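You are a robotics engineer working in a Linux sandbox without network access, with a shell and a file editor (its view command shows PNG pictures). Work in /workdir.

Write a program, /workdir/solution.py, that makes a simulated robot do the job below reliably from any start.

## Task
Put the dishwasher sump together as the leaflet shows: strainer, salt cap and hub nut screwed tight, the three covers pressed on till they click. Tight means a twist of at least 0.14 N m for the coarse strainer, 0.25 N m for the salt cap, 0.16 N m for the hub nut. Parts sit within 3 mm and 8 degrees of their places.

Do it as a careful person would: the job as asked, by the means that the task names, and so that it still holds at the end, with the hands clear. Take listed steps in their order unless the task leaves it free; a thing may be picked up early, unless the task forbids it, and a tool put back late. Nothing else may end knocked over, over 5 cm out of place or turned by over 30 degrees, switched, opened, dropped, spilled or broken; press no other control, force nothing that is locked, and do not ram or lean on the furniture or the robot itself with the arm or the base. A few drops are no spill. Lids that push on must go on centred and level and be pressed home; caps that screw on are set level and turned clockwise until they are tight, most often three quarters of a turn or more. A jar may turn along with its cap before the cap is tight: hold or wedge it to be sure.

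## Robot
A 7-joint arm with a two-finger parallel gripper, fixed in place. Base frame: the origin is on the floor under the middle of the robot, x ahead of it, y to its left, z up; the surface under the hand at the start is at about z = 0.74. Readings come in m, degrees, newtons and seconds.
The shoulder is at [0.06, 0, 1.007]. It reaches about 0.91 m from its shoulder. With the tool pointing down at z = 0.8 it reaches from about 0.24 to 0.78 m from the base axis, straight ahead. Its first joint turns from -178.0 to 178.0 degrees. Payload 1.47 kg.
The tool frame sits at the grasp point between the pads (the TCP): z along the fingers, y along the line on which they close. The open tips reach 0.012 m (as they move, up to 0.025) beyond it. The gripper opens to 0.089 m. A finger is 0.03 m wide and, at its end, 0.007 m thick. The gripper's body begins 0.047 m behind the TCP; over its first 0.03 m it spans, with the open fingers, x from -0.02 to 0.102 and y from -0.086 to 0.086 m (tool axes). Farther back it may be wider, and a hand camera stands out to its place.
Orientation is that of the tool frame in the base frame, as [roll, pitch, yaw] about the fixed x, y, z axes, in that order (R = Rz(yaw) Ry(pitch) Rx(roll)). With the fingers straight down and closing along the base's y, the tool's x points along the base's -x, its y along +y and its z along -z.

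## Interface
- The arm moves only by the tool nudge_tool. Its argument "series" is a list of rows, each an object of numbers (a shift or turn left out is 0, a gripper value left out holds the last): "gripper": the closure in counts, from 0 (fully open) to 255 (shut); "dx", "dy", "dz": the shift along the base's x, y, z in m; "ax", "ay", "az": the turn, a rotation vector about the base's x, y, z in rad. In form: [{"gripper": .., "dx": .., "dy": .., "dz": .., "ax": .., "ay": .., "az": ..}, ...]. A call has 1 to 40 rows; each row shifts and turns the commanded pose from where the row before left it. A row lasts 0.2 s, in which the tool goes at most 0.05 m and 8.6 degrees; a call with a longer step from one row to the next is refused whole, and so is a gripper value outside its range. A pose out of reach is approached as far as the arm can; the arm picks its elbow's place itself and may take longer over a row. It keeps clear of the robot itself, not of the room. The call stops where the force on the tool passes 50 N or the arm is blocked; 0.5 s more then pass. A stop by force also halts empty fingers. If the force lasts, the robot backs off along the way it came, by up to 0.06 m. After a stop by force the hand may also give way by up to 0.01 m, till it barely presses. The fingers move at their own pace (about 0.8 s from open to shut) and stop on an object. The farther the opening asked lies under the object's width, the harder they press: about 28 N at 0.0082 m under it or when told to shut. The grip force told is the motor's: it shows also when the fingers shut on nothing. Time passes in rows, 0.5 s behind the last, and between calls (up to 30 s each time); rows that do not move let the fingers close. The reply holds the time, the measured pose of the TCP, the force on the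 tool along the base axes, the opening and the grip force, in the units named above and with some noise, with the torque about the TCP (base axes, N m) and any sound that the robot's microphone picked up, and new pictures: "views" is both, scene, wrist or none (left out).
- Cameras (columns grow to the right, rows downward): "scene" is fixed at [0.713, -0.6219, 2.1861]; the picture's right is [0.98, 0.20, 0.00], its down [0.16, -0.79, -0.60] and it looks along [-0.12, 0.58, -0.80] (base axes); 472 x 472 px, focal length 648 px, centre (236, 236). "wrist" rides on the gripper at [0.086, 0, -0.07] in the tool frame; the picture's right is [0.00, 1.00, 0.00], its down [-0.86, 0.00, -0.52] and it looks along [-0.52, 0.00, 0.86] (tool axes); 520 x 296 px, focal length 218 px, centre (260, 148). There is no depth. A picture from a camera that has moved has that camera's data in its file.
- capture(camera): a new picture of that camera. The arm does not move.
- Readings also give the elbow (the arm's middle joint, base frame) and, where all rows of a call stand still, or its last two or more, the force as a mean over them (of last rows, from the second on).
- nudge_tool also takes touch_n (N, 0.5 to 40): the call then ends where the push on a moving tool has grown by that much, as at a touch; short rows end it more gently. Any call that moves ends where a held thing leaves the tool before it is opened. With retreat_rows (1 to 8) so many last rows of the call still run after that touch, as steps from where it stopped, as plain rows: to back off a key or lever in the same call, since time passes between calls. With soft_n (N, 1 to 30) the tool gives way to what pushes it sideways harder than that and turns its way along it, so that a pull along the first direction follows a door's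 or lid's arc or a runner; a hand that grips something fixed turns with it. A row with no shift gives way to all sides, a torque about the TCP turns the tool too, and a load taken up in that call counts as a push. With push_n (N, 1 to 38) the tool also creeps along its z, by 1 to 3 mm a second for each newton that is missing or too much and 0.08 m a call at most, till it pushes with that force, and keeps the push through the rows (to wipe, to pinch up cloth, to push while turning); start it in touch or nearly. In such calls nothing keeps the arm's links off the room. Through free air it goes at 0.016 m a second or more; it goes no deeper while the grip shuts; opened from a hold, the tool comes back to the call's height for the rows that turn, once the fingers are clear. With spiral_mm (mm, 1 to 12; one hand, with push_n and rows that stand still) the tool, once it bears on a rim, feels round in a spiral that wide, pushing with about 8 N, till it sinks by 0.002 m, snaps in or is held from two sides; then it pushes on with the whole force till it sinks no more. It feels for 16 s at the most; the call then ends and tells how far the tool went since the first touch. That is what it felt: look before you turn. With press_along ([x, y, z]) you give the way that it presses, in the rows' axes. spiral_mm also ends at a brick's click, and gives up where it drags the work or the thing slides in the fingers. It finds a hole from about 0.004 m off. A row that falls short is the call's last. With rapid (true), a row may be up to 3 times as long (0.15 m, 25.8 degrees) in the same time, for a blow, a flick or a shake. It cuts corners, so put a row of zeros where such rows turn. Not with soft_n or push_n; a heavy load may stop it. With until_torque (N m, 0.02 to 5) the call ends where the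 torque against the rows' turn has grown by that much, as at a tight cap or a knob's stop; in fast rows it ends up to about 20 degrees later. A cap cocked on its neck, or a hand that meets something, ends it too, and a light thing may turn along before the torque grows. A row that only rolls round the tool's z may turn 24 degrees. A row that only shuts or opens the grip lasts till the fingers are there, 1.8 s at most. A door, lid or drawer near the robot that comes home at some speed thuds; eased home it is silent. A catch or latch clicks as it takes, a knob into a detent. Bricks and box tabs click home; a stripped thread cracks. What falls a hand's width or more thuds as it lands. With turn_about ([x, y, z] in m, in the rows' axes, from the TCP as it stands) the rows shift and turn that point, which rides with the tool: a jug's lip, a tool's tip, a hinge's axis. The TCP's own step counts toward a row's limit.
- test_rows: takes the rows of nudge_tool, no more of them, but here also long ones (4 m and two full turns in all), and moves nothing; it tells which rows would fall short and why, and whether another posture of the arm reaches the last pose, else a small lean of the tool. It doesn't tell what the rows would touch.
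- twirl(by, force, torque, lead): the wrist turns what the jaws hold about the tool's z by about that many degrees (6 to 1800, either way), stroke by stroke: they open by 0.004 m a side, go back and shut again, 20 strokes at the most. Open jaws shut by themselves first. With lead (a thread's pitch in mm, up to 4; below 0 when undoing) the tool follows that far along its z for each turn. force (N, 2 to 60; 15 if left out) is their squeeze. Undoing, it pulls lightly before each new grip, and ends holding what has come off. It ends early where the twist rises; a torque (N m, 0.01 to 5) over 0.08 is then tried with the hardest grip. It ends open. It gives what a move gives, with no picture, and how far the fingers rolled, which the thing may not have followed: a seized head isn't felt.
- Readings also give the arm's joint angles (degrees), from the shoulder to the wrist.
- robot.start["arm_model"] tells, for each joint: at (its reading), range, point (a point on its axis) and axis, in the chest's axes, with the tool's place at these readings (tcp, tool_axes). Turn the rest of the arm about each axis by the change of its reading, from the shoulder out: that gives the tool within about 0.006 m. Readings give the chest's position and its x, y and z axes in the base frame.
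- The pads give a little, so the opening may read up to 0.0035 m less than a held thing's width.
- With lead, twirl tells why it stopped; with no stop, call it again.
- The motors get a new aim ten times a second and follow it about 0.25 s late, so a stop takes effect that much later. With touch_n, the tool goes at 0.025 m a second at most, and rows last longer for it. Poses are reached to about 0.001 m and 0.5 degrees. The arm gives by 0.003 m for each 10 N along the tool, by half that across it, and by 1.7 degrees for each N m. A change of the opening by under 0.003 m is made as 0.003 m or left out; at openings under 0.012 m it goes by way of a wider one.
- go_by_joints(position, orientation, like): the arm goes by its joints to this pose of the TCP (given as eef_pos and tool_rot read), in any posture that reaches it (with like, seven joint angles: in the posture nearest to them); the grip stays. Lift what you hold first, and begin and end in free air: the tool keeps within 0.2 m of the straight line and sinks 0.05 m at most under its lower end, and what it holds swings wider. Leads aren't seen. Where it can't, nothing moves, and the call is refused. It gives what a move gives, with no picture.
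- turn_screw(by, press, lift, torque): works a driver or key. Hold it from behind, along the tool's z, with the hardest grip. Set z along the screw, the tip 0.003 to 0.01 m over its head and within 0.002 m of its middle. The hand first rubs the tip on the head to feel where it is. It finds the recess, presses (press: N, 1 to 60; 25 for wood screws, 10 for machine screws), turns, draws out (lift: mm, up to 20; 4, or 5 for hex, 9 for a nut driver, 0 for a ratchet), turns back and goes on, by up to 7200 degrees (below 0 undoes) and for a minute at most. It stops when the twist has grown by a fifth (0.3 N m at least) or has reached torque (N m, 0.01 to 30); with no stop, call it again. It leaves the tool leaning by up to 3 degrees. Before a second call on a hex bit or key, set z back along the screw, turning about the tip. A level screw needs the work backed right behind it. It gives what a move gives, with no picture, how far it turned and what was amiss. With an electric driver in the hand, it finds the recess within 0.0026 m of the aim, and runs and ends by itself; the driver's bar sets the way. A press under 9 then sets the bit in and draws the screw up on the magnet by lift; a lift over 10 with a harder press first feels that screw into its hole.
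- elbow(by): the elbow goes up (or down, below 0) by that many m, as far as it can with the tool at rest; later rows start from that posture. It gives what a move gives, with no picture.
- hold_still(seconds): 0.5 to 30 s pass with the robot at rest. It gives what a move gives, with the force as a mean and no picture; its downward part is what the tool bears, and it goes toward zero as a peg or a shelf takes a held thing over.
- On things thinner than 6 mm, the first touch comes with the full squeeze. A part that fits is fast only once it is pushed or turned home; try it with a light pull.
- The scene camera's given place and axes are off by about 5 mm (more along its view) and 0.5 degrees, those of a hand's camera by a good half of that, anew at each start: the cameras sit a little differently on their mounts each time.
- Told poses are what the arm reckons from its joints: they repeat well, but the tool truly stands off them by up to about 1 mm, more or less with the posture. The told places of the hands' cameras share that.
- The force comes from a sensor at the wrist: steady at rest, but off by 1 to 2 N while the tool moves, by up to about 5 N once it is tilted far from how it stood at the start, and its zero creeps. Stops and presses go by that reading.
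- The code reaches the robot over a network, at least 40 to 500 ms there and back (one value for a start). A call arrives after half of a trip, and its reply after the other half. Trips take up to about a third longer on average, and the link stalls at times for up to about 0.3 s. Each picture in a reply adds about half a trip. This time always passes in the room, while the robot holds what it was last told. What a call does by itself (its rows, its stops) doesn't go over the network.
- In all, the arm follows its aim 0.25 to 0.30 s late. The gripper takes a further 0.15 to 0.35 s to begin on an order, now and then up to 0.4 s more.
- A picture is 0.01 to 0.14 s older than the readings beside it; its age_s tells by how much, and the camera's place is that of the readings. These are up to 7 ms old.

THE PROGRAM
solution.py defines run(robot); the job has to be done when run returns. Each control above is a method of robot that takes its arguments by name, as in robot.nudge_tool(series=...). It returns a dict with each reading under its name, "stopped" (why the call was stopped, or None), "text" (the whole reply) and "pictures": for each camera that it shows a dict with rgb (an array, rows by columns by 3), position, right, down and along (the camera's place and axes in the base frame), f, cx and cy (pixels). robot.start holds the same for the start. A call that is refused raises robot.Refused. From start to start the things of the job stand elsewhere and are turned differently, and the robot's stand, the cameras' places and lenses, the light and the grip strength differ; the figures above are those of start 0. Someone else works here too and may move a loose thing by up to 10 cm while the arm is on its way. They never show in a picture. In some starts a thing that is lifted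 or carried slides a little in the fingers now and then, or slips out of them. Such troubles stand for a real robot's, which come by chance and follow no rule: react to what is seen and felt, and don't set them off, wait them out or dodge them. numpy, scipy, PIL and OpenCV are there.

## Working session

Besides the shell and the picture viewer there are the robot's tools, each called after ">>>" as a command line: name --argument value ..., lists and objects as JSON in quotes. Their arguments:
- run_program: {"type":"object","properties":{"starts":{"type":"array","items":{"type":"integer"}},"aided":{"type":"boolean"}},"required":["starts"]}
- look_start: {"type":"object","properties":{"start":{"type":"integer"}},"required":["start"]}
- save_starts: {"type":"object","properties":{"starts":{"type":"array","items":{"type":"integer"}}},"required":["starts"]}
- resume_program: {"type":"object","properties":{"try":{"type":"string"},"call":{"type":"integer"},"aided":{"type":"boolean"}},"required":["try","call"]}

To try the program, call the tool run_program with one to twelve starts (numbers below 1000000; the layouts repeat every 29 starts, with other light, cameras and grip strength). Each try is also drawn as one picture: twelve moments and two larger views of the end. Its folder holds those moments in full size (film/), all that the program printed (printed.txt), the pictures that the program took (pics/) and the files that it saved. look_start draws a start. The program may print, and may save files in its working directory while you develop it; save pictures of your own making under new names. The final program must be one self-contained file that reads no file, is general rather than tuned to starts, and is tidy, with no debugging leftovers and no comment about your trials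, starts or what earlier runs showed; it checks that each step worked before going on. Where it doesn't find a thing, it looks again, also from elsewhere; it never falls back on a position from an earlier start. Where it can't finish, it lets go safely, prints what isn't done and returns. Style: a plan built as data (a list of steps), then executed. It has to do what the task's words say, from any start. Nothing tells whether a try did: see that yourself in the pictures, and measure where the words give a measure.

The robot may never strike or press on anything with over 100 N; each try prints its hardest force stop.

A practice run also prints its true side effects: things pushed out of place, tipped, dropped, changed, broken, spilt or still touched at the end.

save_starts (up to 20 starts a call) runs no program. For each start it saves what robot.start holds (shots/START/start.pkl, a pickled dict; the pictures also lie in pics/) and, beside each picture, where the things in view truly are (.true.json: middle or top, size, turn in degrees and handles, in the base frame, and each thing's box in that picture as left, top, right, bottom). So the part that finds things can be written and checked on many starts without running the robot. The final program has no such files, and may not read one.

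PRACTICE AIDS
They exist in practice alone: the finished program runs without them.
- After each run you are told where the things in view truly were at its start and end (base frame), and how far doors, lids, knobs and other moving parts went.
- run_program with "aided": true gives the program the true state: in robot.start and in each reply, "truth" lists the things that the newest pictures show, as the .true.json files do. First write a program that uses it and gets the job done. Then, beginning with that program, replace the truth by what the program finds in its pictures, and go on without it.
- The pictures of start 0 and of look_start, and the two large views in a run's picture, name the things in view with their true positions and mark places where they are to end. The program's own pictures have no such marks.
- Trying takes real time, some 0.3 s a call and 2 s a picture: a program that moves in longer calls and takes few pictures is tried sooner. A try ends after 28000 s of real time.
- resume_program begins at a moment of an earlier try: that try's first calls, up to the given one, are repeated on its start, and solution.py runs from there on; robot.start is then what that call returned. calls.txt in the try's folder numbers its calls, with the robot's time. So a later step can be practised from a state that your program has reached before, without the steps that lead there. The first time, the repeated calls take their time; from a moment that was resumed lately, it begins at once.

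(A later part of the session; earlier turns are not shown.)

```bash
cd /workdir && ls -la . src dev runs && wc -l src/*.py dev/*.py
```

```text
.:
total 80
drwxr-xr-x  9 agent agent  4096 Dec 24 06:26 .
drwxr-xr-x 22 root  root   4096 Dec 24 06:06 ..
drwxr-xr-x  2 agent agent  4096 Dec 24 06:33 dev
drwxr-xr-x  2 agent agent  4096 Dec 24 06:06 pics
drwxr-xr-x  8 agent agent  4096 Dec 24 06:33 runs
drwxr-xr-x 42 agent agent  4096 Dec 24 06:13 shots
-rw-r--r--  1 agent agent 32906 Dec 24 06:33 solution.py
drwxr-xr-x  2 agent agent  4096 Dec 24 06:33 src
drwxr-xr-x  3 agent agent  4096 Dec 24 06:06 start0
-rw-r--r--  1 agent agent  1118 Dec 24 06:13 stats_.py
drwxr-xr-x  2 agent agent  4096 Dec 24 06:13 v

dev:
total 80
drwxr-xr-x 2 agent agent  4096 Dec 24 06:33 .
drwxr-xr-x 9 agent agent  4096 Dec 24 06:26 ..
-rw-r--r-- 1 agent agent  3033 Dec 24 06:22 ba.py
-rw-r--r-- 1 agent agent  3504 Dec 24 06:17 base0.py
-rw-r--r-- 1 agent agent   284 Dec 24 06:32 build.py
-rw-r--r-- 1 agent agent   208 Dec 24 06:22 cal14.npy
-rw-r--r-- 1 agent agent  3111 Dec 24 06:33 collect.py
-rw-r--r-- 1 agent agent 29479 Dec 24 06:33 lib.py
-rw-r--r-- 1 agent agent  1556 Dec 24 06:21 meas.py
-rw-r--r-- 1 agent agent   314 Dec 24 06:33 rec.py
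-rw-r--r-- 1 agent agent   913 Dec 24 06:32 t1.py
-rw-r--r-- 1 agent agent  1760 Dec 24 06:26 t_sump.py
-rw-r--r-- 1 agent agent   668 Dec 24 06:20 vw.py

runs:
total 32
drwxr-xr-x 8 agent agent 4096 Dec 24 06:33 .
drwxr-xr-x 9 agent agent 4096 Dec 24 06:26 ..
drwxr-xr-x 3 agent agent 4096 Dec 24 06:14 003_start2
drwxr-xr-x 4 agent agent 4096 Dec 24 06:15 004_start2
drwxr-xr-x 4 agent agent 4096 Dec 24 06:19 005_start14
drwxr-xr-x 4 agent agent 4096 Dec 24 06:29 006_start16
drwxr-xr-x 4 agent agent 4096 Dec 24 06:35 007_start12
drwxr-xr-x 4 agent agent 4096 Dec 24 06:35 007_start18

src:
total 48
drwxr-xr-x 2 agent agent 4096 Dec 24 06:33 .
drwxr-xr-x 9 agent agent 4096 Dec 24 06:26 ..
-rw-r--r-- 1 agent agent 2721 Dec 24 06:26 a_head.py
-rw-r--r-- 1 agent agent 8483 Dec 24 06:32 b_shapes.py
-rw-r--r-- 1 agent agent 9234 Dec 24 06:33 d_vision.py
-rw-r--r-- 1 agent agent 7031 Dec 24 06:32 e_arm.py
-rw-r--r-- 1 agent agent 2010 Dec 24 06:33 f_bench.py
  107 src/a_head.py
  178 src/b_shapes.py
  177 src/d_vision.py
  128 src/e_arm.py
   36 src/f_bench.py
   50 dev/ba.py
   63 dev/base0.py
    7 dev/build.py
   51 dev/collect.py
  626 dev/lib.py
   28 dev/meas.py
    9 dev/rec.py
   17 dev/t1.py
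   25 dev/t_sump.py
   12 dev/vw.py
 1514 total
```

```bash
cd /workdir && cat src/a_head.py src/b_shapes.py
```

```text
"""Assembles the dishwasher sump in the order of its leaflet.

The hand camera is calibrated on the sump, and each part is found by fitting its outline to the
pictures. It is then gripped, measured in the hand, set in by touch, fastened and checked.
Lengths are in m and angles in degrees; tables of shapes are in mm.
"""
from dataclasses import dataclass, field

import cv2
import numpy as np
from scipy import ndimage
from scipy.spatial.transform import Rotation

MM = 0.001
TABLE = 0.74
X, Y, Z = np.eye(3)


class Setback(Exception):
    """A step did not work out, and may be tried again."""


class Stuck(Exception):
    """The job cannot be finished."""


# ------------------------------------------------------------------ geometry

def unit(v):
    return v / np.maximum(np.linalg.norm(v, axis=-1, keepdims=True), 1e-12)


def spin(vector):
    """The rotation matrix of a rotation vector in rad."""
    return cv2.Rodrigues(np.asarray(vector, float))[0]


def turn(axis, degrees):
    return spin(np.radians(degrees) * np.asarray(axis, float))


def rotation_vector(matrix):
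    return Rotation.from_matrix(matrix).as_rotvec()


def angle_between(a, b):
    return float(np.degrees(np.arccos(np.clip(unit(a) @ unit(b), -1, 1))))


def swing(a, b):
    """The shortest rotation that takes direction a to direction b."""
    axis = np.cross(a, b)
    if np.linalg.norm(axis) < 1e-9:
        axis = np.cross(a, X if abs(a[0]) < 0.9 else Y)
    return turn(unit(axis), angle_between(a, b))


def heading(v):
    return float(np.degrees(np.arctan2(v[1], v[0])))


def wrap(degrees):
    return (degrees + 180) % 360 - 180


def grid(*axes):
    return np.stack(np.meshgrid(*axes, indexing="ij"), -1).reshape(-1, len(axes))


def span(half, step):
    return step * np.arange(-round(half / step), round(half / step) + 1)


@dataclass
class Pose:
    """A frame: its origin and its axes as columns."""
    p: np.ndarray
    R: np.ndarray = field(default_factory=lambda: np.eye(3))

    def __matmul__(self, other):
        return Pose(self.out(other.p), self.R @ other.R)

    def out(self, points):
        return np.asarray(points) @ self.R.T + self.p

    def into(self, points):
        return (np.asarray(points) - self.p) @ self.R

    def inverse(self):
        return Pose(-self.p @ self.R, self.R.T)

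    def shifted(self, shift):
        return Pose(self.p + shift, self.R)

    @property
    def axis(self):
        return self.R[:, 2]

    @property
    def tilt(self):
        return angle_between(self.axis, Z)


def tool_axes(yaw, lean=0.0):
    """Fingers down with the camera towards yaw; lean swings the fingertips that way."""
    return turn(Z, yaw) @ turn(Y, -lean) @ np.diag([1.0, -1.0, -1.0])


# ------------------------------------------------------------------ shapes
# A shape gives, in its own frame, its distance to points and the edges that an eye sees of it:
# rows of point, tangent, weight and polarity (1: brighter inside a ring, -1: outside, 0: unknown).

def edge_rows(points, tangents, weight=1.0, polarity=0.0):
    n = len(points)
    return np.column_stack([points, np.broadcast_to(tangents, (n, 3)), np.full(n, weight), np.full(n, polarity)])


def ring_edges(radius, z, weight=1.0, polarity=0.0, centre=(0, 0), pitch=2.5 * MM):
    a = np.linspace(0, 2 * np.pi, max(12, int(2 * np.pi * radius / pitch)), endpoint=False)
    c, s, zero = np.cos(a), np.sin(a), np.zeros_like(a)
    points = np.column_stack([centre[0] + radius * c, centre[1] + radius * s, zero + z])
    return edge_rows(points, np.column_stack([-s, c, zero]), weight, polarity)


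def line_edges(a, b, weight=1.0, polarity=0.0, pitch=2.5 * MM):
    a, b = np.asarray(a, float), np.asarray(b, float)
    n = max(1, int(np.linalg.norm(b - a) / pitch))
    return edge_rows(a + (np.arange(n)[:, None] + 0.5) / n * (b - a), unit(b - a), weight, polarity)


def outline_edges(corners, weight=1.0, polarity=0.0, pitch=2.5 * MM):
    return np.vstack([line_edges(a, b, weight, polarity, pitch) for a, b in zip(corners, np.roll(corners, -1, 0))])


def rectangle(half_x, half_y, z):
    return np.array([[-half_x, -half_y, z], [half_x, -half_y, z], [half_x, half_y, z], [-half_x, half_y, z]])


def box_distance(points, low, high):
    d = np.maximum(np.asarray(low) - points, points - np.asarray(high))
    return np.linalg.norm(np.maximum(d, 0), axis=-1) + np.minimum(d.max(-1), 0)


class Lathe:
    """A body of revolution about z. Its profile runs from the foot, round the outside, to the top."""
    CELL, PAD = 0.25 * MM, 40 * MM

    def __init__(self, profile, rings=(), see_through=False):
        self.profile = np.array(profile, float) * MM
        self.radius, self.height = self.profile.max(0)
        self.see_through = see_through
        self.middle = Z * self.height / 2
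        self.rings = np.vstack([ring_edges(r * MM, z * MM, *more) for r, z, *more in rings] or [np.zeros((0, 8))])
        size = np.array([self.height + 2 * self.PAD, 2 * (self.radius + self.PAD)]) / self.CELL
        solid = np.zeros(size.astype(int), np.uint8)
        for side in (1, -1):
            corners = (self.profile * [side, 1] + [self.radius + self.PAD, self.PAD]) / self.CELL
            cv2.fillPoly(solid, [corners.round().astype(np.int32)], 1)
        self.field = (cv2.distanceTransform(1 - solid, cv2.DIST_L2, 5) - cv2.distanceTransform(solid, cv2.DIST_L2, 5)) * self.CELL

    def distance(self, points):
        row = (points[..., 2] + self.PAD) / self.CELL + 0.5
        column = (np.hypot(points[..., 0], points[..., 1]) + self.radius + self.PAD) / self.CELL + 0.5
        return self.field[np.clip(row, 0, self.field.shape[0] - 1).astype(int), np.clip(column, 0, self.field.shape[1] - 1).astype(int)]

    def limbs(self, eye):
        """The lines along which the flanks turn away from the eye."""
        lines = [np.zeros((0, 8))]
        for (r0, z0), (r1, z1) in zip(self.profile, self.profile[1:]):
            if z1 - z0 < 5 * MM:
                continue
            cosine = (r0 + (r1 - r0) / (z1 - z0) * (eye[2] - z0)) / max(np.hypot(eye[0], eye[1]), 1e-9)
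            if abs(cosine) < 1:
                for side in (1, -1):
                    a = np.arctan2(eye[1], eye[0]) + side * np.arccos(cosine)
                    out = np.array([np.cos(a), np.sin(a), 0])
                    lines.append(line_edges(r0 * out + z0 * Z, r1 * out + z1 * Z))
        return np.vstack(lines)

    def in_sight(self, points, eye):
        steps = np.arange(1.5, 60, 1.5)[:, None, None] * MM
        return self.distance(points + steps * unit(eye - points)).min(0) > -0.55 * MM

    def edges(self, eye):
        rows = np.vstack([self.rings, self.limbs(eye)])
        return rows if self.see_through else rows[self.in_sight(rows[:, :3], eye)]

    def hull(self):
        """Points on the outer rims."""
        return np.vstack([ring_edges(r, z, pitch=8 * MM)[:, :3] for r, z in self.profile if r > 0.45 * self.radius])


class Ball(Lathe):
    def __init__(self, radius):
        super().__init__([(radius * np.sin(a), radius * (1 - np.cos(a))) for a in np.linspace(0, np.pi, 13)])

    def edges(self, eye):
        away = np.linalg.norm(eye - self.middle)
        rows = ring_edges(self.radius * np.sqrt(1 - (self.radius / away) ** 2), self.radius ** 2 / away, pitch=1.5 * MM)
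        R = swing(Z, unit(eye - self.middle))
        return np.column_stack([rows[:, :3] @ R.T + self.middle, rows[:, 3:6] @ R.T, rows[:, 6:]])


class Winged(Lathe):
    """A hub with two tapered wings along x; a wing is (root x, half width, tip x, half width, bottom, top)."""

    def __init__(self, profile, rings, wing):
        super().__init__(profile, rings)
        self.wing = x0, w0, x1, w1, _, top = np.array(wing, float) * MM
        lines = [line_edges([i * x0, j * w0, top], [i * x1, j * w1, top], pitch=5 * MM) for i in (1, -1) for j in (1, -1)]
        for i in (1, -1):
            tip = ring_edges(w1, top, centre=(i * x1, 0))
            lines.append(tip[i * tip[:, 0] > x1])
        self.outline = np.vstack(lines)

    def distance(self, points):
        x0, w0, x1, w1, bottom, top = self.wing
        x = np.abs(points[..., 0])
        flat = np.hypot(x - np.clip(x, x0, x1), points[..., 1]) - np.interp(x, [x0, x1], [w0, w1])
        wing = np.maximum(flat, np.maximum(bottom - points[..., 2], points[..., 2] - top))
        return np.minimum(super().distance(points), np.maximum(wing, 0.6 * x0 - x))

    def edges(self, eye):
        return np.vstack([super().edges(eye), self.outline])

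    def hull(self):
        rim = self.outline[::2, :3]
        return np.vstack([super().hull(), rim, rim - Z * (self.wing[5] - self.wing[4])])


class Board:
    HALF, THICK = (0.12, 0.14), 0.012

    def distance(self, points):
        return box_distance(points, [-self.HALF[0], -self.HALF[1], -0.02], [*self.HALF, self.THICK])

    def edges(self, eye):
        return outline_edges(rectangle(*self.HALF, self.THICK), pitch=10 * MM)


class Leaflet:
    """A card that leans back on its stand; the origin is in the middle of its lower edge."""
    HALF, DEPTH, HEIGHT, LEAN = 0.21, 0.193, 0.265, 28.0

    def distance(self, points):
        face = turn(X, -self.LEAN) @ -Y
        return np.maximum(box_distance(points, [-self.HALF, 0, 0], [self.HALF, self.DEPTH, self.HEIGHT]), points @ face)

    def edges(self, eye):
        top = np.array([0, np.tan(np.radians(self.LEAN)), 1]) * self.HEIGHT
        corners = np.array([-self.HALF * X, self.HALF * X, self.HALF * X + top, -self.HALF * X + top])
        return outline_edges(corners, polarity=1, pitch=10 * MM)


class Sump:
    """The plate with its collars and its tower; the origin is on the table under its middle."""
    HALF, PLATE = (0.15, 0.105), 0.038
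    SEATS = {"filter": (-100, -50), "pump": (0, -58), "salt": (100, -50), "valve": (-100, 60), "float": (100, 60), "tower": (0, 35)}
    COLLARS = {"filter": (28.5, 26, 13), "pump": (23.8, 21.5, 6), "salt": (21.5, 18.7, 15.2), "valve": (13.2, 10.7, 8), "float": (21.9, 19.7, 6)}
    PINS = {"pump": 21, "float": 30}
    TOWER = [(0, 0), (20, 0), (15, 63.5), (8, 63.5), (8, 88), (6, 94), (5, 104), (0, 104)]

    def __init__(self):
        self.covered = set()
        self.posts = [(name, Lathe([(i, 0), (o, 0), (o, h), (i, h)])) for name, (o, i, h) in self.COLLARS.items()]
        self.posts += [(name, Lathe([(0, 0), (3, 0), (3, h), (0, h)])) for name, h in self.PINS.items()]
        self.posts.append(("tower", Lathe(self.TOWER)))

    def seat(self, name):
        return np.array([*self.SEATS[name], 0]) * MM + Z * self.PLATE

    def distance(self, points):
        d = box_distance(points, [-self.HALF[0], -self.HALF[1], 0], [*self.HALF, self.PLATE])
        for name, post in self.posts:
            d = np.minimum(d, post.distance(points - self.seat(name)))
        return d

    def edges(self, eye):
        rows = [np.zeros((0, 8))]
        for name, (outer, inner, height) in self.COLLARS.items():
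            if name not in self.covered:
                x, y, z = self.seat(name) + Z * height * MM
                rows += [ring_edges(outer * MM, z, 1, 1, (x, y), 4 * MM), ring_edges(inner * MM, z, 1, -1, (x, y), 4 * MM)]
        return np.vstack(rows)
```

```bash
cd /workdir && cat src/d_vision.py src/e_arm.py
```

```text
# ------------------------------------------------------------------ pictures

def tip_reach(opening):
    """How far the fingertips stand beyond the TCP: they swing on links 55 mm long."""
    return np.sqrt(0.055 ** 2 - (opening / 2 - 0.009) ** 2) - 0.030


def finger_blocks(opening):
    """The corners of four convex blocks that hold the fingers and their links, in the tool frame."""
    tip, blocks = tip_reach(opening), []
    for side in (1, -1):
        for rows in (((0, 0, 7, 15), (-14, 0, 10.5, 15), (-45, 0, 14, 15)), ((-42, 0, 16, 15), (-55, 0, 23, 16), (-85, -10, 30, 16))):
            blocks.append(np.array([[i * half * MM, side * (opening / 2 + y * MM), tip + z * MM]
                                    for z, inner, outer, half in rows for y in (inner, outer) for i in (1, -1)]))
    return blocks


@dataclass
class Optics:
    """What is learnt about a camera: its true seat in its told frame, and its white balance."""
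    seat: Pose = field(default_factory=lambda: Pose(np.zeros(3)))
    gains: np.ndarray = field(default_factory=lambda: np.ones(3))


class View:
    """A picture with its camera."""

    def __init__(self, picture, optics, tool=None, opening=None):
        self.optics, self.tool = optics, tool
        self.told = Pose(np.array(picture["position"], float), np.column_stack([picture[k] for k in ("right", "down", "along")]))
        self.f, self.centre = picture["f"], np.array([picture["cx"], picture["cy"]]) - 0.5
        self.rgb = cv2.GaussianBlur(np.asarray(picture["rgb"], np.float32), (0, 0), 0.6)
        self.log = np.log(self.rgb + 20)
        self.open = np.zeros(self.rgb.shape[:2], np.uint8)
        self.open[3:-3, 3:-3] = 1
        self.grains = {}
        if tool is not None:
            for block in finger_blocks(opening):
                self.cover(tool.out(block))

    @property
    def camera(self):
        return self.told @ self.optics.seat

    def pixels(self, local):
        return local[..., :2] / np.maximum(local[..., 2:], 0.01) * self.f + self.centre

    def project(self, points):
        return self.pixels(self.camera.into(points))

    def cover(self, points):
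        """Rules out the part of the picture that the convex hull of these points hides."""
        hull = cv2.convexHull(self.project(points).round().astype(np.int32))
        cv2.fillConvexPoly(self.open, hull, 0)
        cv2.polylines(self.open, [hull], True, 0, 7)

    def look_up(self, image, uv):
        column = np.clip(uv[..., 0] + 0.5, 0, image.shape[1] - 1).astype(np.intp)
        return image[np.clip(uv[..., 1] + 0.5, 0, image.shape[0] - 1).astype(np.intp), column]

    def shows(self, points):
        return self.look_up(self.open, self.project(points)) > 0

    def grain(self, blur):
        """Per pixel: cosine and sine of twice the edge's direction, times how distinct the edge is; and 1 if in sight."""
        if blur not in self.grains:
            soft = cv2.GaussianBlur(self.log, (0, 0), 0.6)
            gy, gx = np.gradient(soft, axis=(0, 1))
            power = (gx * gx + gy * gy).mean(2) + 0.012 ** 2
            maps = np.dstack([(gx * gx - gy * gy).mean(2) / power, (2 * gx * gy).mean(2) / power, np.ones_like(power)])
            self.grains[blur] = cv2.GaussianBlur(maps, (0, 0), blur) if blur else maps
        return self.grains[blur] * self.open[..., None]

    def trace(self, shape, pose):
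        """The shape's edges here: points in the camera's frame, normals in the picture, weights and polarities."""
        camera = self.camera
        rows = shape.edges(pose.into(camera.p))
        local = camera.into(pose.out(rows[:, :3]))
        along = self.pixels(local + 1e-4 * rows[:, 3:6] @ (camera.R.T @ pose.R).T) - self.pixels(local)
        return local, unit(along[:, ::-1] * [-1, 1]), rows[:, 6], rows[:, 7]

    def nearest_edges(self, uv, normals, polarity, reach):
        """For each point, the distance along its normal to the likeliest edge, and that edge's contrast."""
        t = span(reach + 1, 0.5)
        at = (uv[:, None] + t[:, None] * normals[:, None]).astype(np.float32)
        line = cv2.remap(self.rgb, at[..., 0], at[..., 1], cv2.INTER_CUBIC, borderMode=cv2.BORDER_REPLICATE)
        change, t = line[:, 2:] - line[:, :-2], t[1:-1]
        slope = np.where(polarity[:, None] == 0, np.sqrt((change ** 2).mean(2)), -polarity[:, None] * change.mean(2))
        before, here, after = slope[:, :-2], slope[:, 1:-1], slope[:, 2:]
        contrast = np.where((here >= before) & (here > after), np.maximum(here, 0), 0) / (line.mean((1, 2))[:, None] + 20)
        best = np.argmax(np.sqrt(contrast) * np.exp(-(t[1:-1] / reach) ** 2), 1)
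        pick = np.arange(len(uv)), best
        finer = 0.5 * (before[pick] - after[pick]) / np.minimum(before[pick] - 2 * here[pick] + after[pick], -1e-6)
        return t[1:-1][best] + 0.5 * np.clip(finer, -1, 1), contrast[pick]


def match(views, shape, pose, shifts, blur=0, stride=1):
    """How well the shape's edges show in the views (up to 1), for each shift of its pose."""
    total, seen, whole = np.zeros(len(shifts)), np.zeros(len(shifts)), 1e-9
    for view in views:
        local, normals, weight, _ = (a[::stride] for a in view.trace(shape, pose))
        nx, ny = normals.T
        moved = local.astype(np.float32) + (shifts @ view.camera.R).astype(np.float32)[:, None]
        found = view.look_up(view.grain(blur), view.pixels(moved))
        total += found[..., 0] @ (weight * (nx * nx - ny * ny)) + found[..., 1] @ (weight * 2 * nx * ny)
        seen += found[..., 2] @ weight
        whole = max(whole, weight.sum())
    return total / np.maximum(seen, 0.8 * whole)


def search(views, shape, poses, shifts, blur=0, stride=1):
    """The best shift of each pose, as (match, pose), the best first."""
    found = []
    for pose in poses:
        score = match(views, shape, pose, shifts, blur, stride)
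        found.append((float(score.max()), pose.shifted(shifts[score.argmax()])))
    return sorted(found, key=lambda item: -item[0])


def edge_equations(view, shape, pose, pivot, reach):
    """Offsets to the picture's edges in pixels, their weights, and how they change as the shape
    shifts and turns about the pivot (base axes) or the camera does (its own axes)."""
    local, normals, weight, polarity = view.trace(shape, pose)
    keep = view.look_up(view.open, view.pixels(local)) > 0
    if not keep.any():
        return np.zeros(0), np.zeros(0), np.zeros((0, 12))
    local, normals, weight, polarity = local[keep], normals[keep], weight[keep], polarity[keep]
    offset, contrast = view.nearest_edges(view.pixels(local), normals, polarity, reach)
    slope = view.f / local[:, 2:] * np.column_stack([normals, -(normals * local[:, :2]).sum(1) / local[:, 2]])
    camera = view.camera
    pull = slope @ camera.R.T
    rows = np.hstack([pull, np.cross(camera.out(local) - pivot, pull), -slope, -np.cross(local, slope)])
    return offset, weight * contrast ** 2 / (contrast ** 2 + 0.025 ** 2), rows


def fit(views, shape, start, leeway, axes=np.eye(3), reaches=(4, 3, 2, 2, 1.5, 1.5), optics=None):
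    """Moves the shape from its start onto the pictures' edges. The leeway is how far it may be off, in
    mm along and degrees about the given axes. With optics, the camera's seat is fitted as well."""
    sigma = np.concatenate([np.multiply(leeway[:3], MM), np.radians(leeway[3:]), [3 * MM] * 3, np.radians([0.4] * 3)])
    n = 12 if optics else 6
    frame = np.kron(np.eye(4), axes)
    frame[6:, 6:] = np.eye(6)
    middle = getattr(shape, "middle", np.zeros(3))
    pose, state = start, np.zeros(12)
    if optics:
        state[6:] = np.concatenate([optics.seat.p, rotation_vector(optics.seat.R)])
    for reach in reaches:
        offset, weight, rows = (np.concatenate(a) for a in zip(*(edge_equations(v, shape, pose, pose.out(middle), reach) for v in views)))
        rows, step, stiffness = (rows @ frame)[:, :n], np.zeros(n), 1 / np.maximum(sigma[:n], 1e-7) ** 2
        for _ in range(4):
            w = weight / (1 + ((offset - rows @ step) / (0.3 * reach)) ** 2)
            step = np.linalg.solve((rows.T * w) @ rows + np.diag(stiffness), (rows.T * w) @ offset - stiffness * state[:n])
        state[:n] += step
        R = spin(axes @ state[3:6]) @ start.R
        pose = Pose(start.out(middle) + axes @ state[:3] - R @ middle, R)
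        if optics:
            optics.seat = Pose(state[6:9].copy(), spin(state[9:]))
    return pose


def agreement(views, shape, pose):
    """The share of the shape's edges that lie on an edge in the views."""
    hits, seen, whole = 0.0, 0.0, 1e-9
    for view in views:
        local, normals, weight, polarity = view.trace(shape, pose)
        uv = view.pixels(local)
        if len(uv):
            offset, contrast = view.nearest_edges(uv, normals, polarity, 2)
            grain = view.look_up(view.grain(0), uv + offset[:, None] * normals)
            nx, ny = normals.T
            aligned = grain[:, 0] * (nx * nx - ny * ny) + grain[:, 1] * 2 * nx * ny
            hits += weight @ (np.exp(-(offset / 1.1) ** 2) * (contrast > 0) * np.clip(1.3 * aligned, 0, 1))
            seen += weight @ grain[:, 2]
            whole = max(whole, weight.sum())
    return hits / max(seen, 0.5 * whole)


# ------------------------------------------------------------------ the arm

class Arm:
    """The robot's controls, in terms of poses of the tool."""
    FULL = 0.0888
    EYE = np.array([0.087, 0, -0.071])
    GAZE = unit(np.array([-0.517, 0, 0.856]))
    ROLL = 150

    def __init__(self, robot):
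        self.robot, self.optics, self.sounds = robot, Optics(), ""
        self.note(robot.start)
        self.aim, self.asked = self.pose, self.opening
        model = robot.start["arm_model"]
        points = np.array(model["point"]) + robot.start["chest position"]
        self.shoulder, elbow, wrist, flange = points[[1, 3, 5, 6]]
        self.stretch = np.linalg.norm(elbow - self.shoulder) + np.linalg.norm(wrist - elbow)
        behind = self.pose.into(wrist)
        self.wrist_back, self.wrist_side = -behind[2], np.hypot(behind[0], behind[1])

    def note(self, reply):
        self.reply = reply
        self.pose = Pose(np.array(reply["eef_pos"], float), Rotation.from_euler("xyz", reply["tool_rot"], degrees=True).as_matrix())
        self.force = np.array(reply.get("mean force", reply["contact_force"]), float)
        self.opening, self.grip, self.stopped = reply["gripper_width"], reply["grasp_force"], reply["stopped"]
        return reply

    def view(self, camera="wrist"):
        """The picture that came with the last reply, or else a new one."""
        picture = self.reply.get("pictures", {}).get(camera) or self.robot.capture(camera=camera)["pictures"][camera]
        return View(picture, self.optics, self.pose, self.opening) if camera == "wrist" else View(picture, Optics())

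    def bearing(self, point):
        return heading(point - self.shoulder)

    def slack(self, p, z):
        """How much farther the arm could stretch with the TCP at p and the fingers along z; below 0 is out of reach."""
        out = unit((p - self.wrist_back * z - self.shoulder) * [1, 1, 0])
        side = unit(out - (out * z).sum(-1, keepdims=True) * z)
        wrist = p - self.wrist_back * z - self.wrist_side * side - self.shoulder
        return np.minimum(self.stretch - 0.005 - np.linalg.norm(wrist, axis=-1), np.hypot(wrist[..., 0], wrist[..., 1]) - 0.14)

    def within_reach(self, pose):
        """The pose, drawn in or pushed out till the arm reaches it with ease."""
        out = unit((pose.p - self.shoulder) * [1, 1, 0])
        shifts = span(0.25, 0.005)
        fine = self.slack(pose.p + shifts[:, None] * out, pose.axis) > 0.004
        return pose.shifted(out * shifts[np.argmin(np.where(fine, np.abs(shifts), 1 + np.abs(shifts)))])

    def split(self, pose):
        """The tool's lean from upright as a rotation vector, and the last joint's roll."""
        lean = swing(-Z, pose.axis)
        return rotation_vector(lean), wrap(self.bearing(pose.p - self.wrist_back * pose.axis) - heading(lean.T @ pose.R[:, 0]))

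    def join(self, p, lean, roll):
        lean = spin(lean)
        return Pose(p, lean @ tool_axes(self.bearing(p + self.wrist_back * lean[:, 2]) - roll))

    def straight(self, start, end, step=0.045):
        turned = rotation_vector(end.R @ start.R.T)
        n = int(max(1, np.ceil(np.linalg.norm(end.p - start.p) / step), np.ceil(np.degrees(np.linalg.norm(turned)) / 7.5)))
        return [Pose(start.p + (end.p - start.p) * k / n, spin(turned * k / n) @ start.R) for k in range(1, n + 1)]

    def across(self, start, end):
        """Poses from start to end that keep the last joint off its stops and the tool within reach."""
        (lean0, roll0), (lean1, roll1) = self.split(start), self.split(end)
        n = int(max(1, np.linalg.norm(end.p - start.p) / 0.035, abs(roll1 - roll0) / 6, np.degrees(np.linalg.norm(lean1 - lean0)) / 6))
        between = [self.join(start.p + (end.p - start.p) * t, lean0 + (lean1 - lean0) * t, roll0 + (roll1 - roll0) * t) for t in np.arange(1, n) / n]
        return [self.within_reach(pose) for pose in between] + [end]

    def route(self, goal, height):
        """Up to the height, across and down to the goal."""
        start = self.aim
        over = [self.within_reach(pose.shifted(Z * (height - pose.p[2]))) if pose.p[2] < height else pose for pose in (start, goal)]
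        rise = [[self.within_reach(pose.shifted(Z * dz)) for dz in np.arange(0.04, height - pose.p[2], 0.04)] for pose in (start, goal)]
        return rise[0] + [over[0]] + self.across(*over) + rise[1][::-1] + [goal]

    def send(self, rows, goal, **options):
        self.note(self.robot.nudge_tool(series=rows, **options))
        pressed = self.pose.axis * max(0.0, -self.force @ self.pose.axis) * 0.0003
        settled = self.pose.shifted(pressed)
        strayed = np.linalg.norm(settled.p - goal.p) > 2.5 * MM or np.degrees(np.linalg.norm(rotation_vector(goal.R @ settled.R.T))) > 2
        self.aim = settled if strayed or self.stopped or "push_n" in options else goal

    def follow(self, poses, opening=None, step=0.045, look=False, **options):
        """Goes through the poses, and tells whether it got to the last one."""
        path = [self.aim]
        for pose in poses:
            path += self.straight(path[-1], pose, step)
        rows = [dict(zip(("dx", "dy", "dz", "ax", "ay", "az"), map(float, [*(b.p - a.p), *rotation_vector(b.R @ a.R.T)]))) for a, b in zip(path, path[1:])]
        if opening is not None:
            rows[0]["gripper"] = self.counts(opening)
        for first in range(0, len(rows), 38):
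            batch, last = rows[first:first + 38], first + 38 >= len(rows)
            if last and look:
                self.send(batch + [{}, {}], path[-1], views="wrist", **options)
            else:
                self.send(batch + [{}, {}] * last, path[first + len(batch)], **options)
            if self.aim is not path[first + len(batch)]:
                return False
        return True

    def counts(self, opening):
        self.asked = opening
        return int(np.clip(round((0.0893 - opening) / 0.000352), 0, 255))

    def fingers(self, opening):
        self.send([{"gripper": self.counts(opening)}, {}, {}], self.aim)

    def unwind(self):
        """Brings the arm into its plain posture, elbow up, with the tool where it is."""
        joints = self.reply["joint angles"]
        pose = self.aim
        plain = [self.bearing(pose.p), 15, 0, 100, 0, 70, self.split(pose)[1]]
        if abs(joints[2]) > 25 or abs(joints[6] - plain[6]) > 45:
            angles = Rotation.from_matrix(pose.R).as_euler("xyz", degrees=True)
            try:
                self.note(self.robot.go_by_joints(position=pose.p.tolist(), orientation=angles.tolist(), like=plain))
            except self.robot.Refused:
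                return
            self.aim = self.pose if self.stopped else pose

    def gazing(self, point, distance, yaw, lean=0.0, raised=0.0):
        """The pose from which the hand camera sees the point at this distance, raised degrees above the picture's middle."""
        R = tool_axes(yaw, lean)
        return Pose(point - R @ (self.EYE + distance * turn(Y, raised) @ self.GAZE), R)
```

```bash
cd /workdir && cat src/f_bench.py dev/rec.py dev/collect.py dev/build.py dev/t1.py dev/vw.py
```

```text
# ------------------------------------------------------------------ finding the sump

def flat_grid(half, step):
    return grid(span(half, step), span(half, step), [0.0])


def plate_guesses(view, shoulder):
    """Places where the scene picture shows a grey plate of the sump's size, the likeliest first."""
    step, size = 0.01, 181
    points = flat_grid(0.9, step).reshape(size, size, 3) + [shoulder[0], shoulder[1], TABLE + Sump.PLATE]
    light = view.rgb.mean(2) + 4
    tint = np.log(view.rgb + 4) - np.log(light)[..., None]
    colourful = np.linalg.norm(tint - np.median(tint[light > np.percentile(light, 60)], 0), axis=2)
    light /= np.percentile(light, 75)
    grey = np.interp(colourful, [0.23, 0.33], [1, 0]) * np.interp(light, [0.25, 0.35, 0.7, 0.85], [0, 1, 1, 0])
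    grey, pale = (view.look_up(m * view.open, view.project(points)) for m in (grey, np.interp(light, [0.65, 0.85], [0, 1])))
    score = np.zeros((size, size))
    for yaw in range(0, 180, 10):
        d = (np.abs(flat_grid(0.24, step) @ turn(Z, yaw))[:, :2] - Sump.HALF).max(1).reshape(49, 49)
        inside, around = (m / m.sum() for m in (d < 0, (d > 0.01) & (d < 0.05)))
        score = np.maximum(score, cv2.filter2D(grey, -1, inside - around) + 0.3 * cv2.filter2D(pale, -1, around))
    away = np.linalg.norm((points - shoulder)[..., :2], axis=2)
    score[(away < 0.35) | (away > 0.75)] = 0
    peaks = (score == ndimage.maximum_filter(score, 15)) & (score > 0.3)
    return points[peaks][np.argsort(-score[peaks])[:3]]


def sump_in(view, sump, near):
    """The sump's pose in a picture from above, or None."""
    poses = [Pose(np.array([near[0], near[1], TABLE]), turn(Z, yaw)) for yaw in range(0, 360, 4)]
    rough = search([view], sump, poses, flat_grid(0.15, 0.005), blur=1.5, stride=3)
    fits = [fit([view], sump, pose, (10, 10, 3, 0, 0, 4)) for _, pose in rough[:10]]
    best = max(fits, key=lambda pose: agreement([view], sump, pose))
    return best if agreement([view], sump, best) > 0.5 else None


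import pickle as _pk, time as _tm
class _Rec:
    def __init__(s,r): s._r=r; s.start=r.start; s.Refused=r.Refused; s.log=[('start',{},r.start)]; s.tag=''
    def __getattr__(s,n):
        f=getattr(s._r,n)
        def g(**k):
            o=f(**k); o['tag']=s.tag; s.log.append((n,k,o)); return o
        return g

def run(robot):
    robot=_Rec(robot)
    try: collect(robot)
    finally: _pk.dump(robot.log,open('log.pkl','wb'))
def collect(robot):
    np.set_printoptions(suppress=True,precision=2,linewidth=160)
    arm=Arm(robot); sump=Sump(); T={}
    def upd():
        for _,_,o in robot.log: T.update({t['name']:t for t in o.get('truth',[])})
    def go(pose,h=0.97,tag='',**k):
        robot.tag=tag
        ok=arm.follow(arm.route(pose,h),look=True,**k)
        if not ok: print('short',tag,arm.stopped,(arm.pose.p-pose.p)*1000,arm.reply['joint angles'])
        return arm.view()
    def above(p,d,lean=31): return arm.within_reach(arm.gazing(p,d,arm.bearing(p),lean))
    scene=arm.view('scene')
    q=arm.pose; arm.follow([q.shifted(Z*max(0,1.05-q.p[2]))],opening=0.004)
    lean,roll=arm.split(arm.aim); arm.aim=arm.join(arm.aim.p,lean,0); 
    a=Rotation.from_matrix(arm.aim.R).as_euler('xyz',degrees=True)
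    arm.note(robot.go_by_joints(position=arm.aim.p.tolist(),orientation=a.tolist(),like=[arm.bearing(arm.aim.p),15,0,100,0,70,0]))
    print(arm.reply['joint angles'])
    for g in plate_guesses(scene,arm.shoulder):
        v=go(above(g,0.32),tag='find'); p=sump_in(v,sump,g)
        print('guess',g,p is not None)
        if p is not None: break
    upd(); S=T['dishwasher sump']
    if p is None: p=Pose(np.array([*S['centre'][:2],TABLE]),turn(Z,S['yaw']))
    views=[v]; c=p.out([0,-0.01,0.04])
    for dy in (-115,115,0):
        views.append(go(arm.within_reach(arm.gazing(c,0.26,arm.bearing(c)+dy,8 if dy else 15,10)),h=0.95,tag='cal'))
        p=search(views[-1:],sump,[p],flat_grid(.012,.002),1)[0][1] if 0 else p
        p=fit(views,sump,p,(10,10,.3,0,0,5),optics=arm.optics,reaches=(6,5,4,3,3,2,2,1.5,1.5))
    print('sump',p.p*1000-np.array(S['centre'])*1000,heading(p.R[:,0])-S['yaw'],arm.optics.seat.p*1000,np.degrees(rotation_vector(arm.optics.seat.R)),[round(float(agreement([v],sump,p)),2) for v in views])
    for x,y in ((-.22,-.08),(-.45,-.10),(-.33,.08),(.22,-.08),(.44,-.08),(.33,.07)):
        go(above(p.out([x,y,0]),0.34),tag='survey')
    upd()
    parts=[t for n,t in T.items() if 'sump' not in n and 'board' not in n and 'towel' not in n]
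    for t in sorted(parts,key=lambda t:arm.bearing(np.array(t['centre']))):
        c=np.array(t['centre']); b=arm.bearing(c); far=np.linalg.norm((c-arm.shoulder)[:2])>0.7
        near_sump=sump.distance(p.into(c)[None])[0]<0.09
        q=arm.within_reach(arm.gazing(c,0.21,b,50 if far else 31))
        go(q,h=0.93 if near_sump or abs(arm.bearing(arm.aim.p)-b)>12 else 0.86,tag='a:'+t['name'],opening=0.088)
        roll=0 if far else (60 if p.into(c)[0]>0 else -60)
        for lean in range(0,50,5):
            R=turn(turn(Z,b)@Y,-lean)@tool_axes(b+roll); back=max(t['foot_top_z'][1]+0.035,0.81)-c[2]
            q=Pose(c-R[:,2]*back/np.cos(np.radians(lean))**.5,R)
            if arm.slack(q.p,q.axis)>0.004: break
        if p.into(c)[1]>0.15 and abs(p.into(c)[0])<0.26: q=q.shifted(Z*0.04-p.R[:,1]*0.03)
        go(q,h=0,tag='b:'+t['name']); arm.follow([arm.within_reach(q.shifted(Z*0.05))])
    print(arm.reply['joint angles'])
import sys,glob,os
os.chdir('/workdir')
src=''.join(open(f).read() for f in sorted(glob.glob('src/*.py')))
open('dev/lib.py','w').write(src)
for extra in sys.argv[1:]: src+='\n'+open(extra).read()
open('solution.py','w').write(src.rstrip('\n')+'\n')
compile(src,'solution.py','exec')
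import sys;sys.path.insert(0,'/workdir/dev')
from lib import *
from vw import *
np.set_printoptions(suppress=True,precision=2,linewidth=160)
def mk(o,opt):
    return View(o['pictures']['wrist'],opt,Pose(np.array(o['eef_pos']),Rotation.from_euler('xyz',o['tool_rot'],degrees=True).as_matrix()),o['gripper_width'])
def draw(v,items,k=3,box=None,gain=1.3,txt='',mask=False):
    rgb=v.rgb*v.optics.gains
    if mask: rgb=rgb+60*(1-v.open[...,None])*np.array([1,0,0])
    im=up(rgb,k,gain=gain)
    for sh,po,col in items:
        l,n,w,_=v.trace(sh,po)
        for p in v.pixels(l): cv2.circle(im,tuple(((p+.5)*k-.5).round().astype(int).clip(-9999,9999)),1 if k>=3 else 0,col,-1)
    if box is not None:
        c,h=box; c=np.clip(c,h,[520-h,296-h]).astype(int); im=im[int((c[1]-h)*k):int((c[1]+h)*k),int((c[0]-h)*k):int((c[0]+h)*k)].copy()
    if txt: cv2.putText(im,txt,(4,14),0,0.45,(0,255,255),1)
    return im
import cv2,numpy as np,pickle
def sheet(ims,cols,path):
    h=max(i.shape[0] for i in ims);w=max(i.shape[1] for i in ims)
    ims=[cv2.copyMakeBorder(i,0,h-i.shape[0],0,w-i.shape[1],0) for i in ims]
    while len(ims)%cols: ims.append(np.zeros_like(ims[0]))
    cv2.imwrite(path,np.vstack([np.hstack(ims[r:r+cols]) for r in range(0,len(ims),cols)]))
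def up(rgb,k,box=None,gain=1.,txt=''):
    im=rgb[...,::-1]
    if box is not None: im=im[max(0,box[1]):box[3],max(0,box[0]):box[2]]
    im=cv2.resize(np.clip(im*float(gain),0,255).astype(np.uint8),None,fx=k,fy=k,interpolation=cv2.INTER_CUBIC)
    if txt: cv2.putText(im,txt,(4,16),0,0.55,(0,255,255),1)
    return im
```

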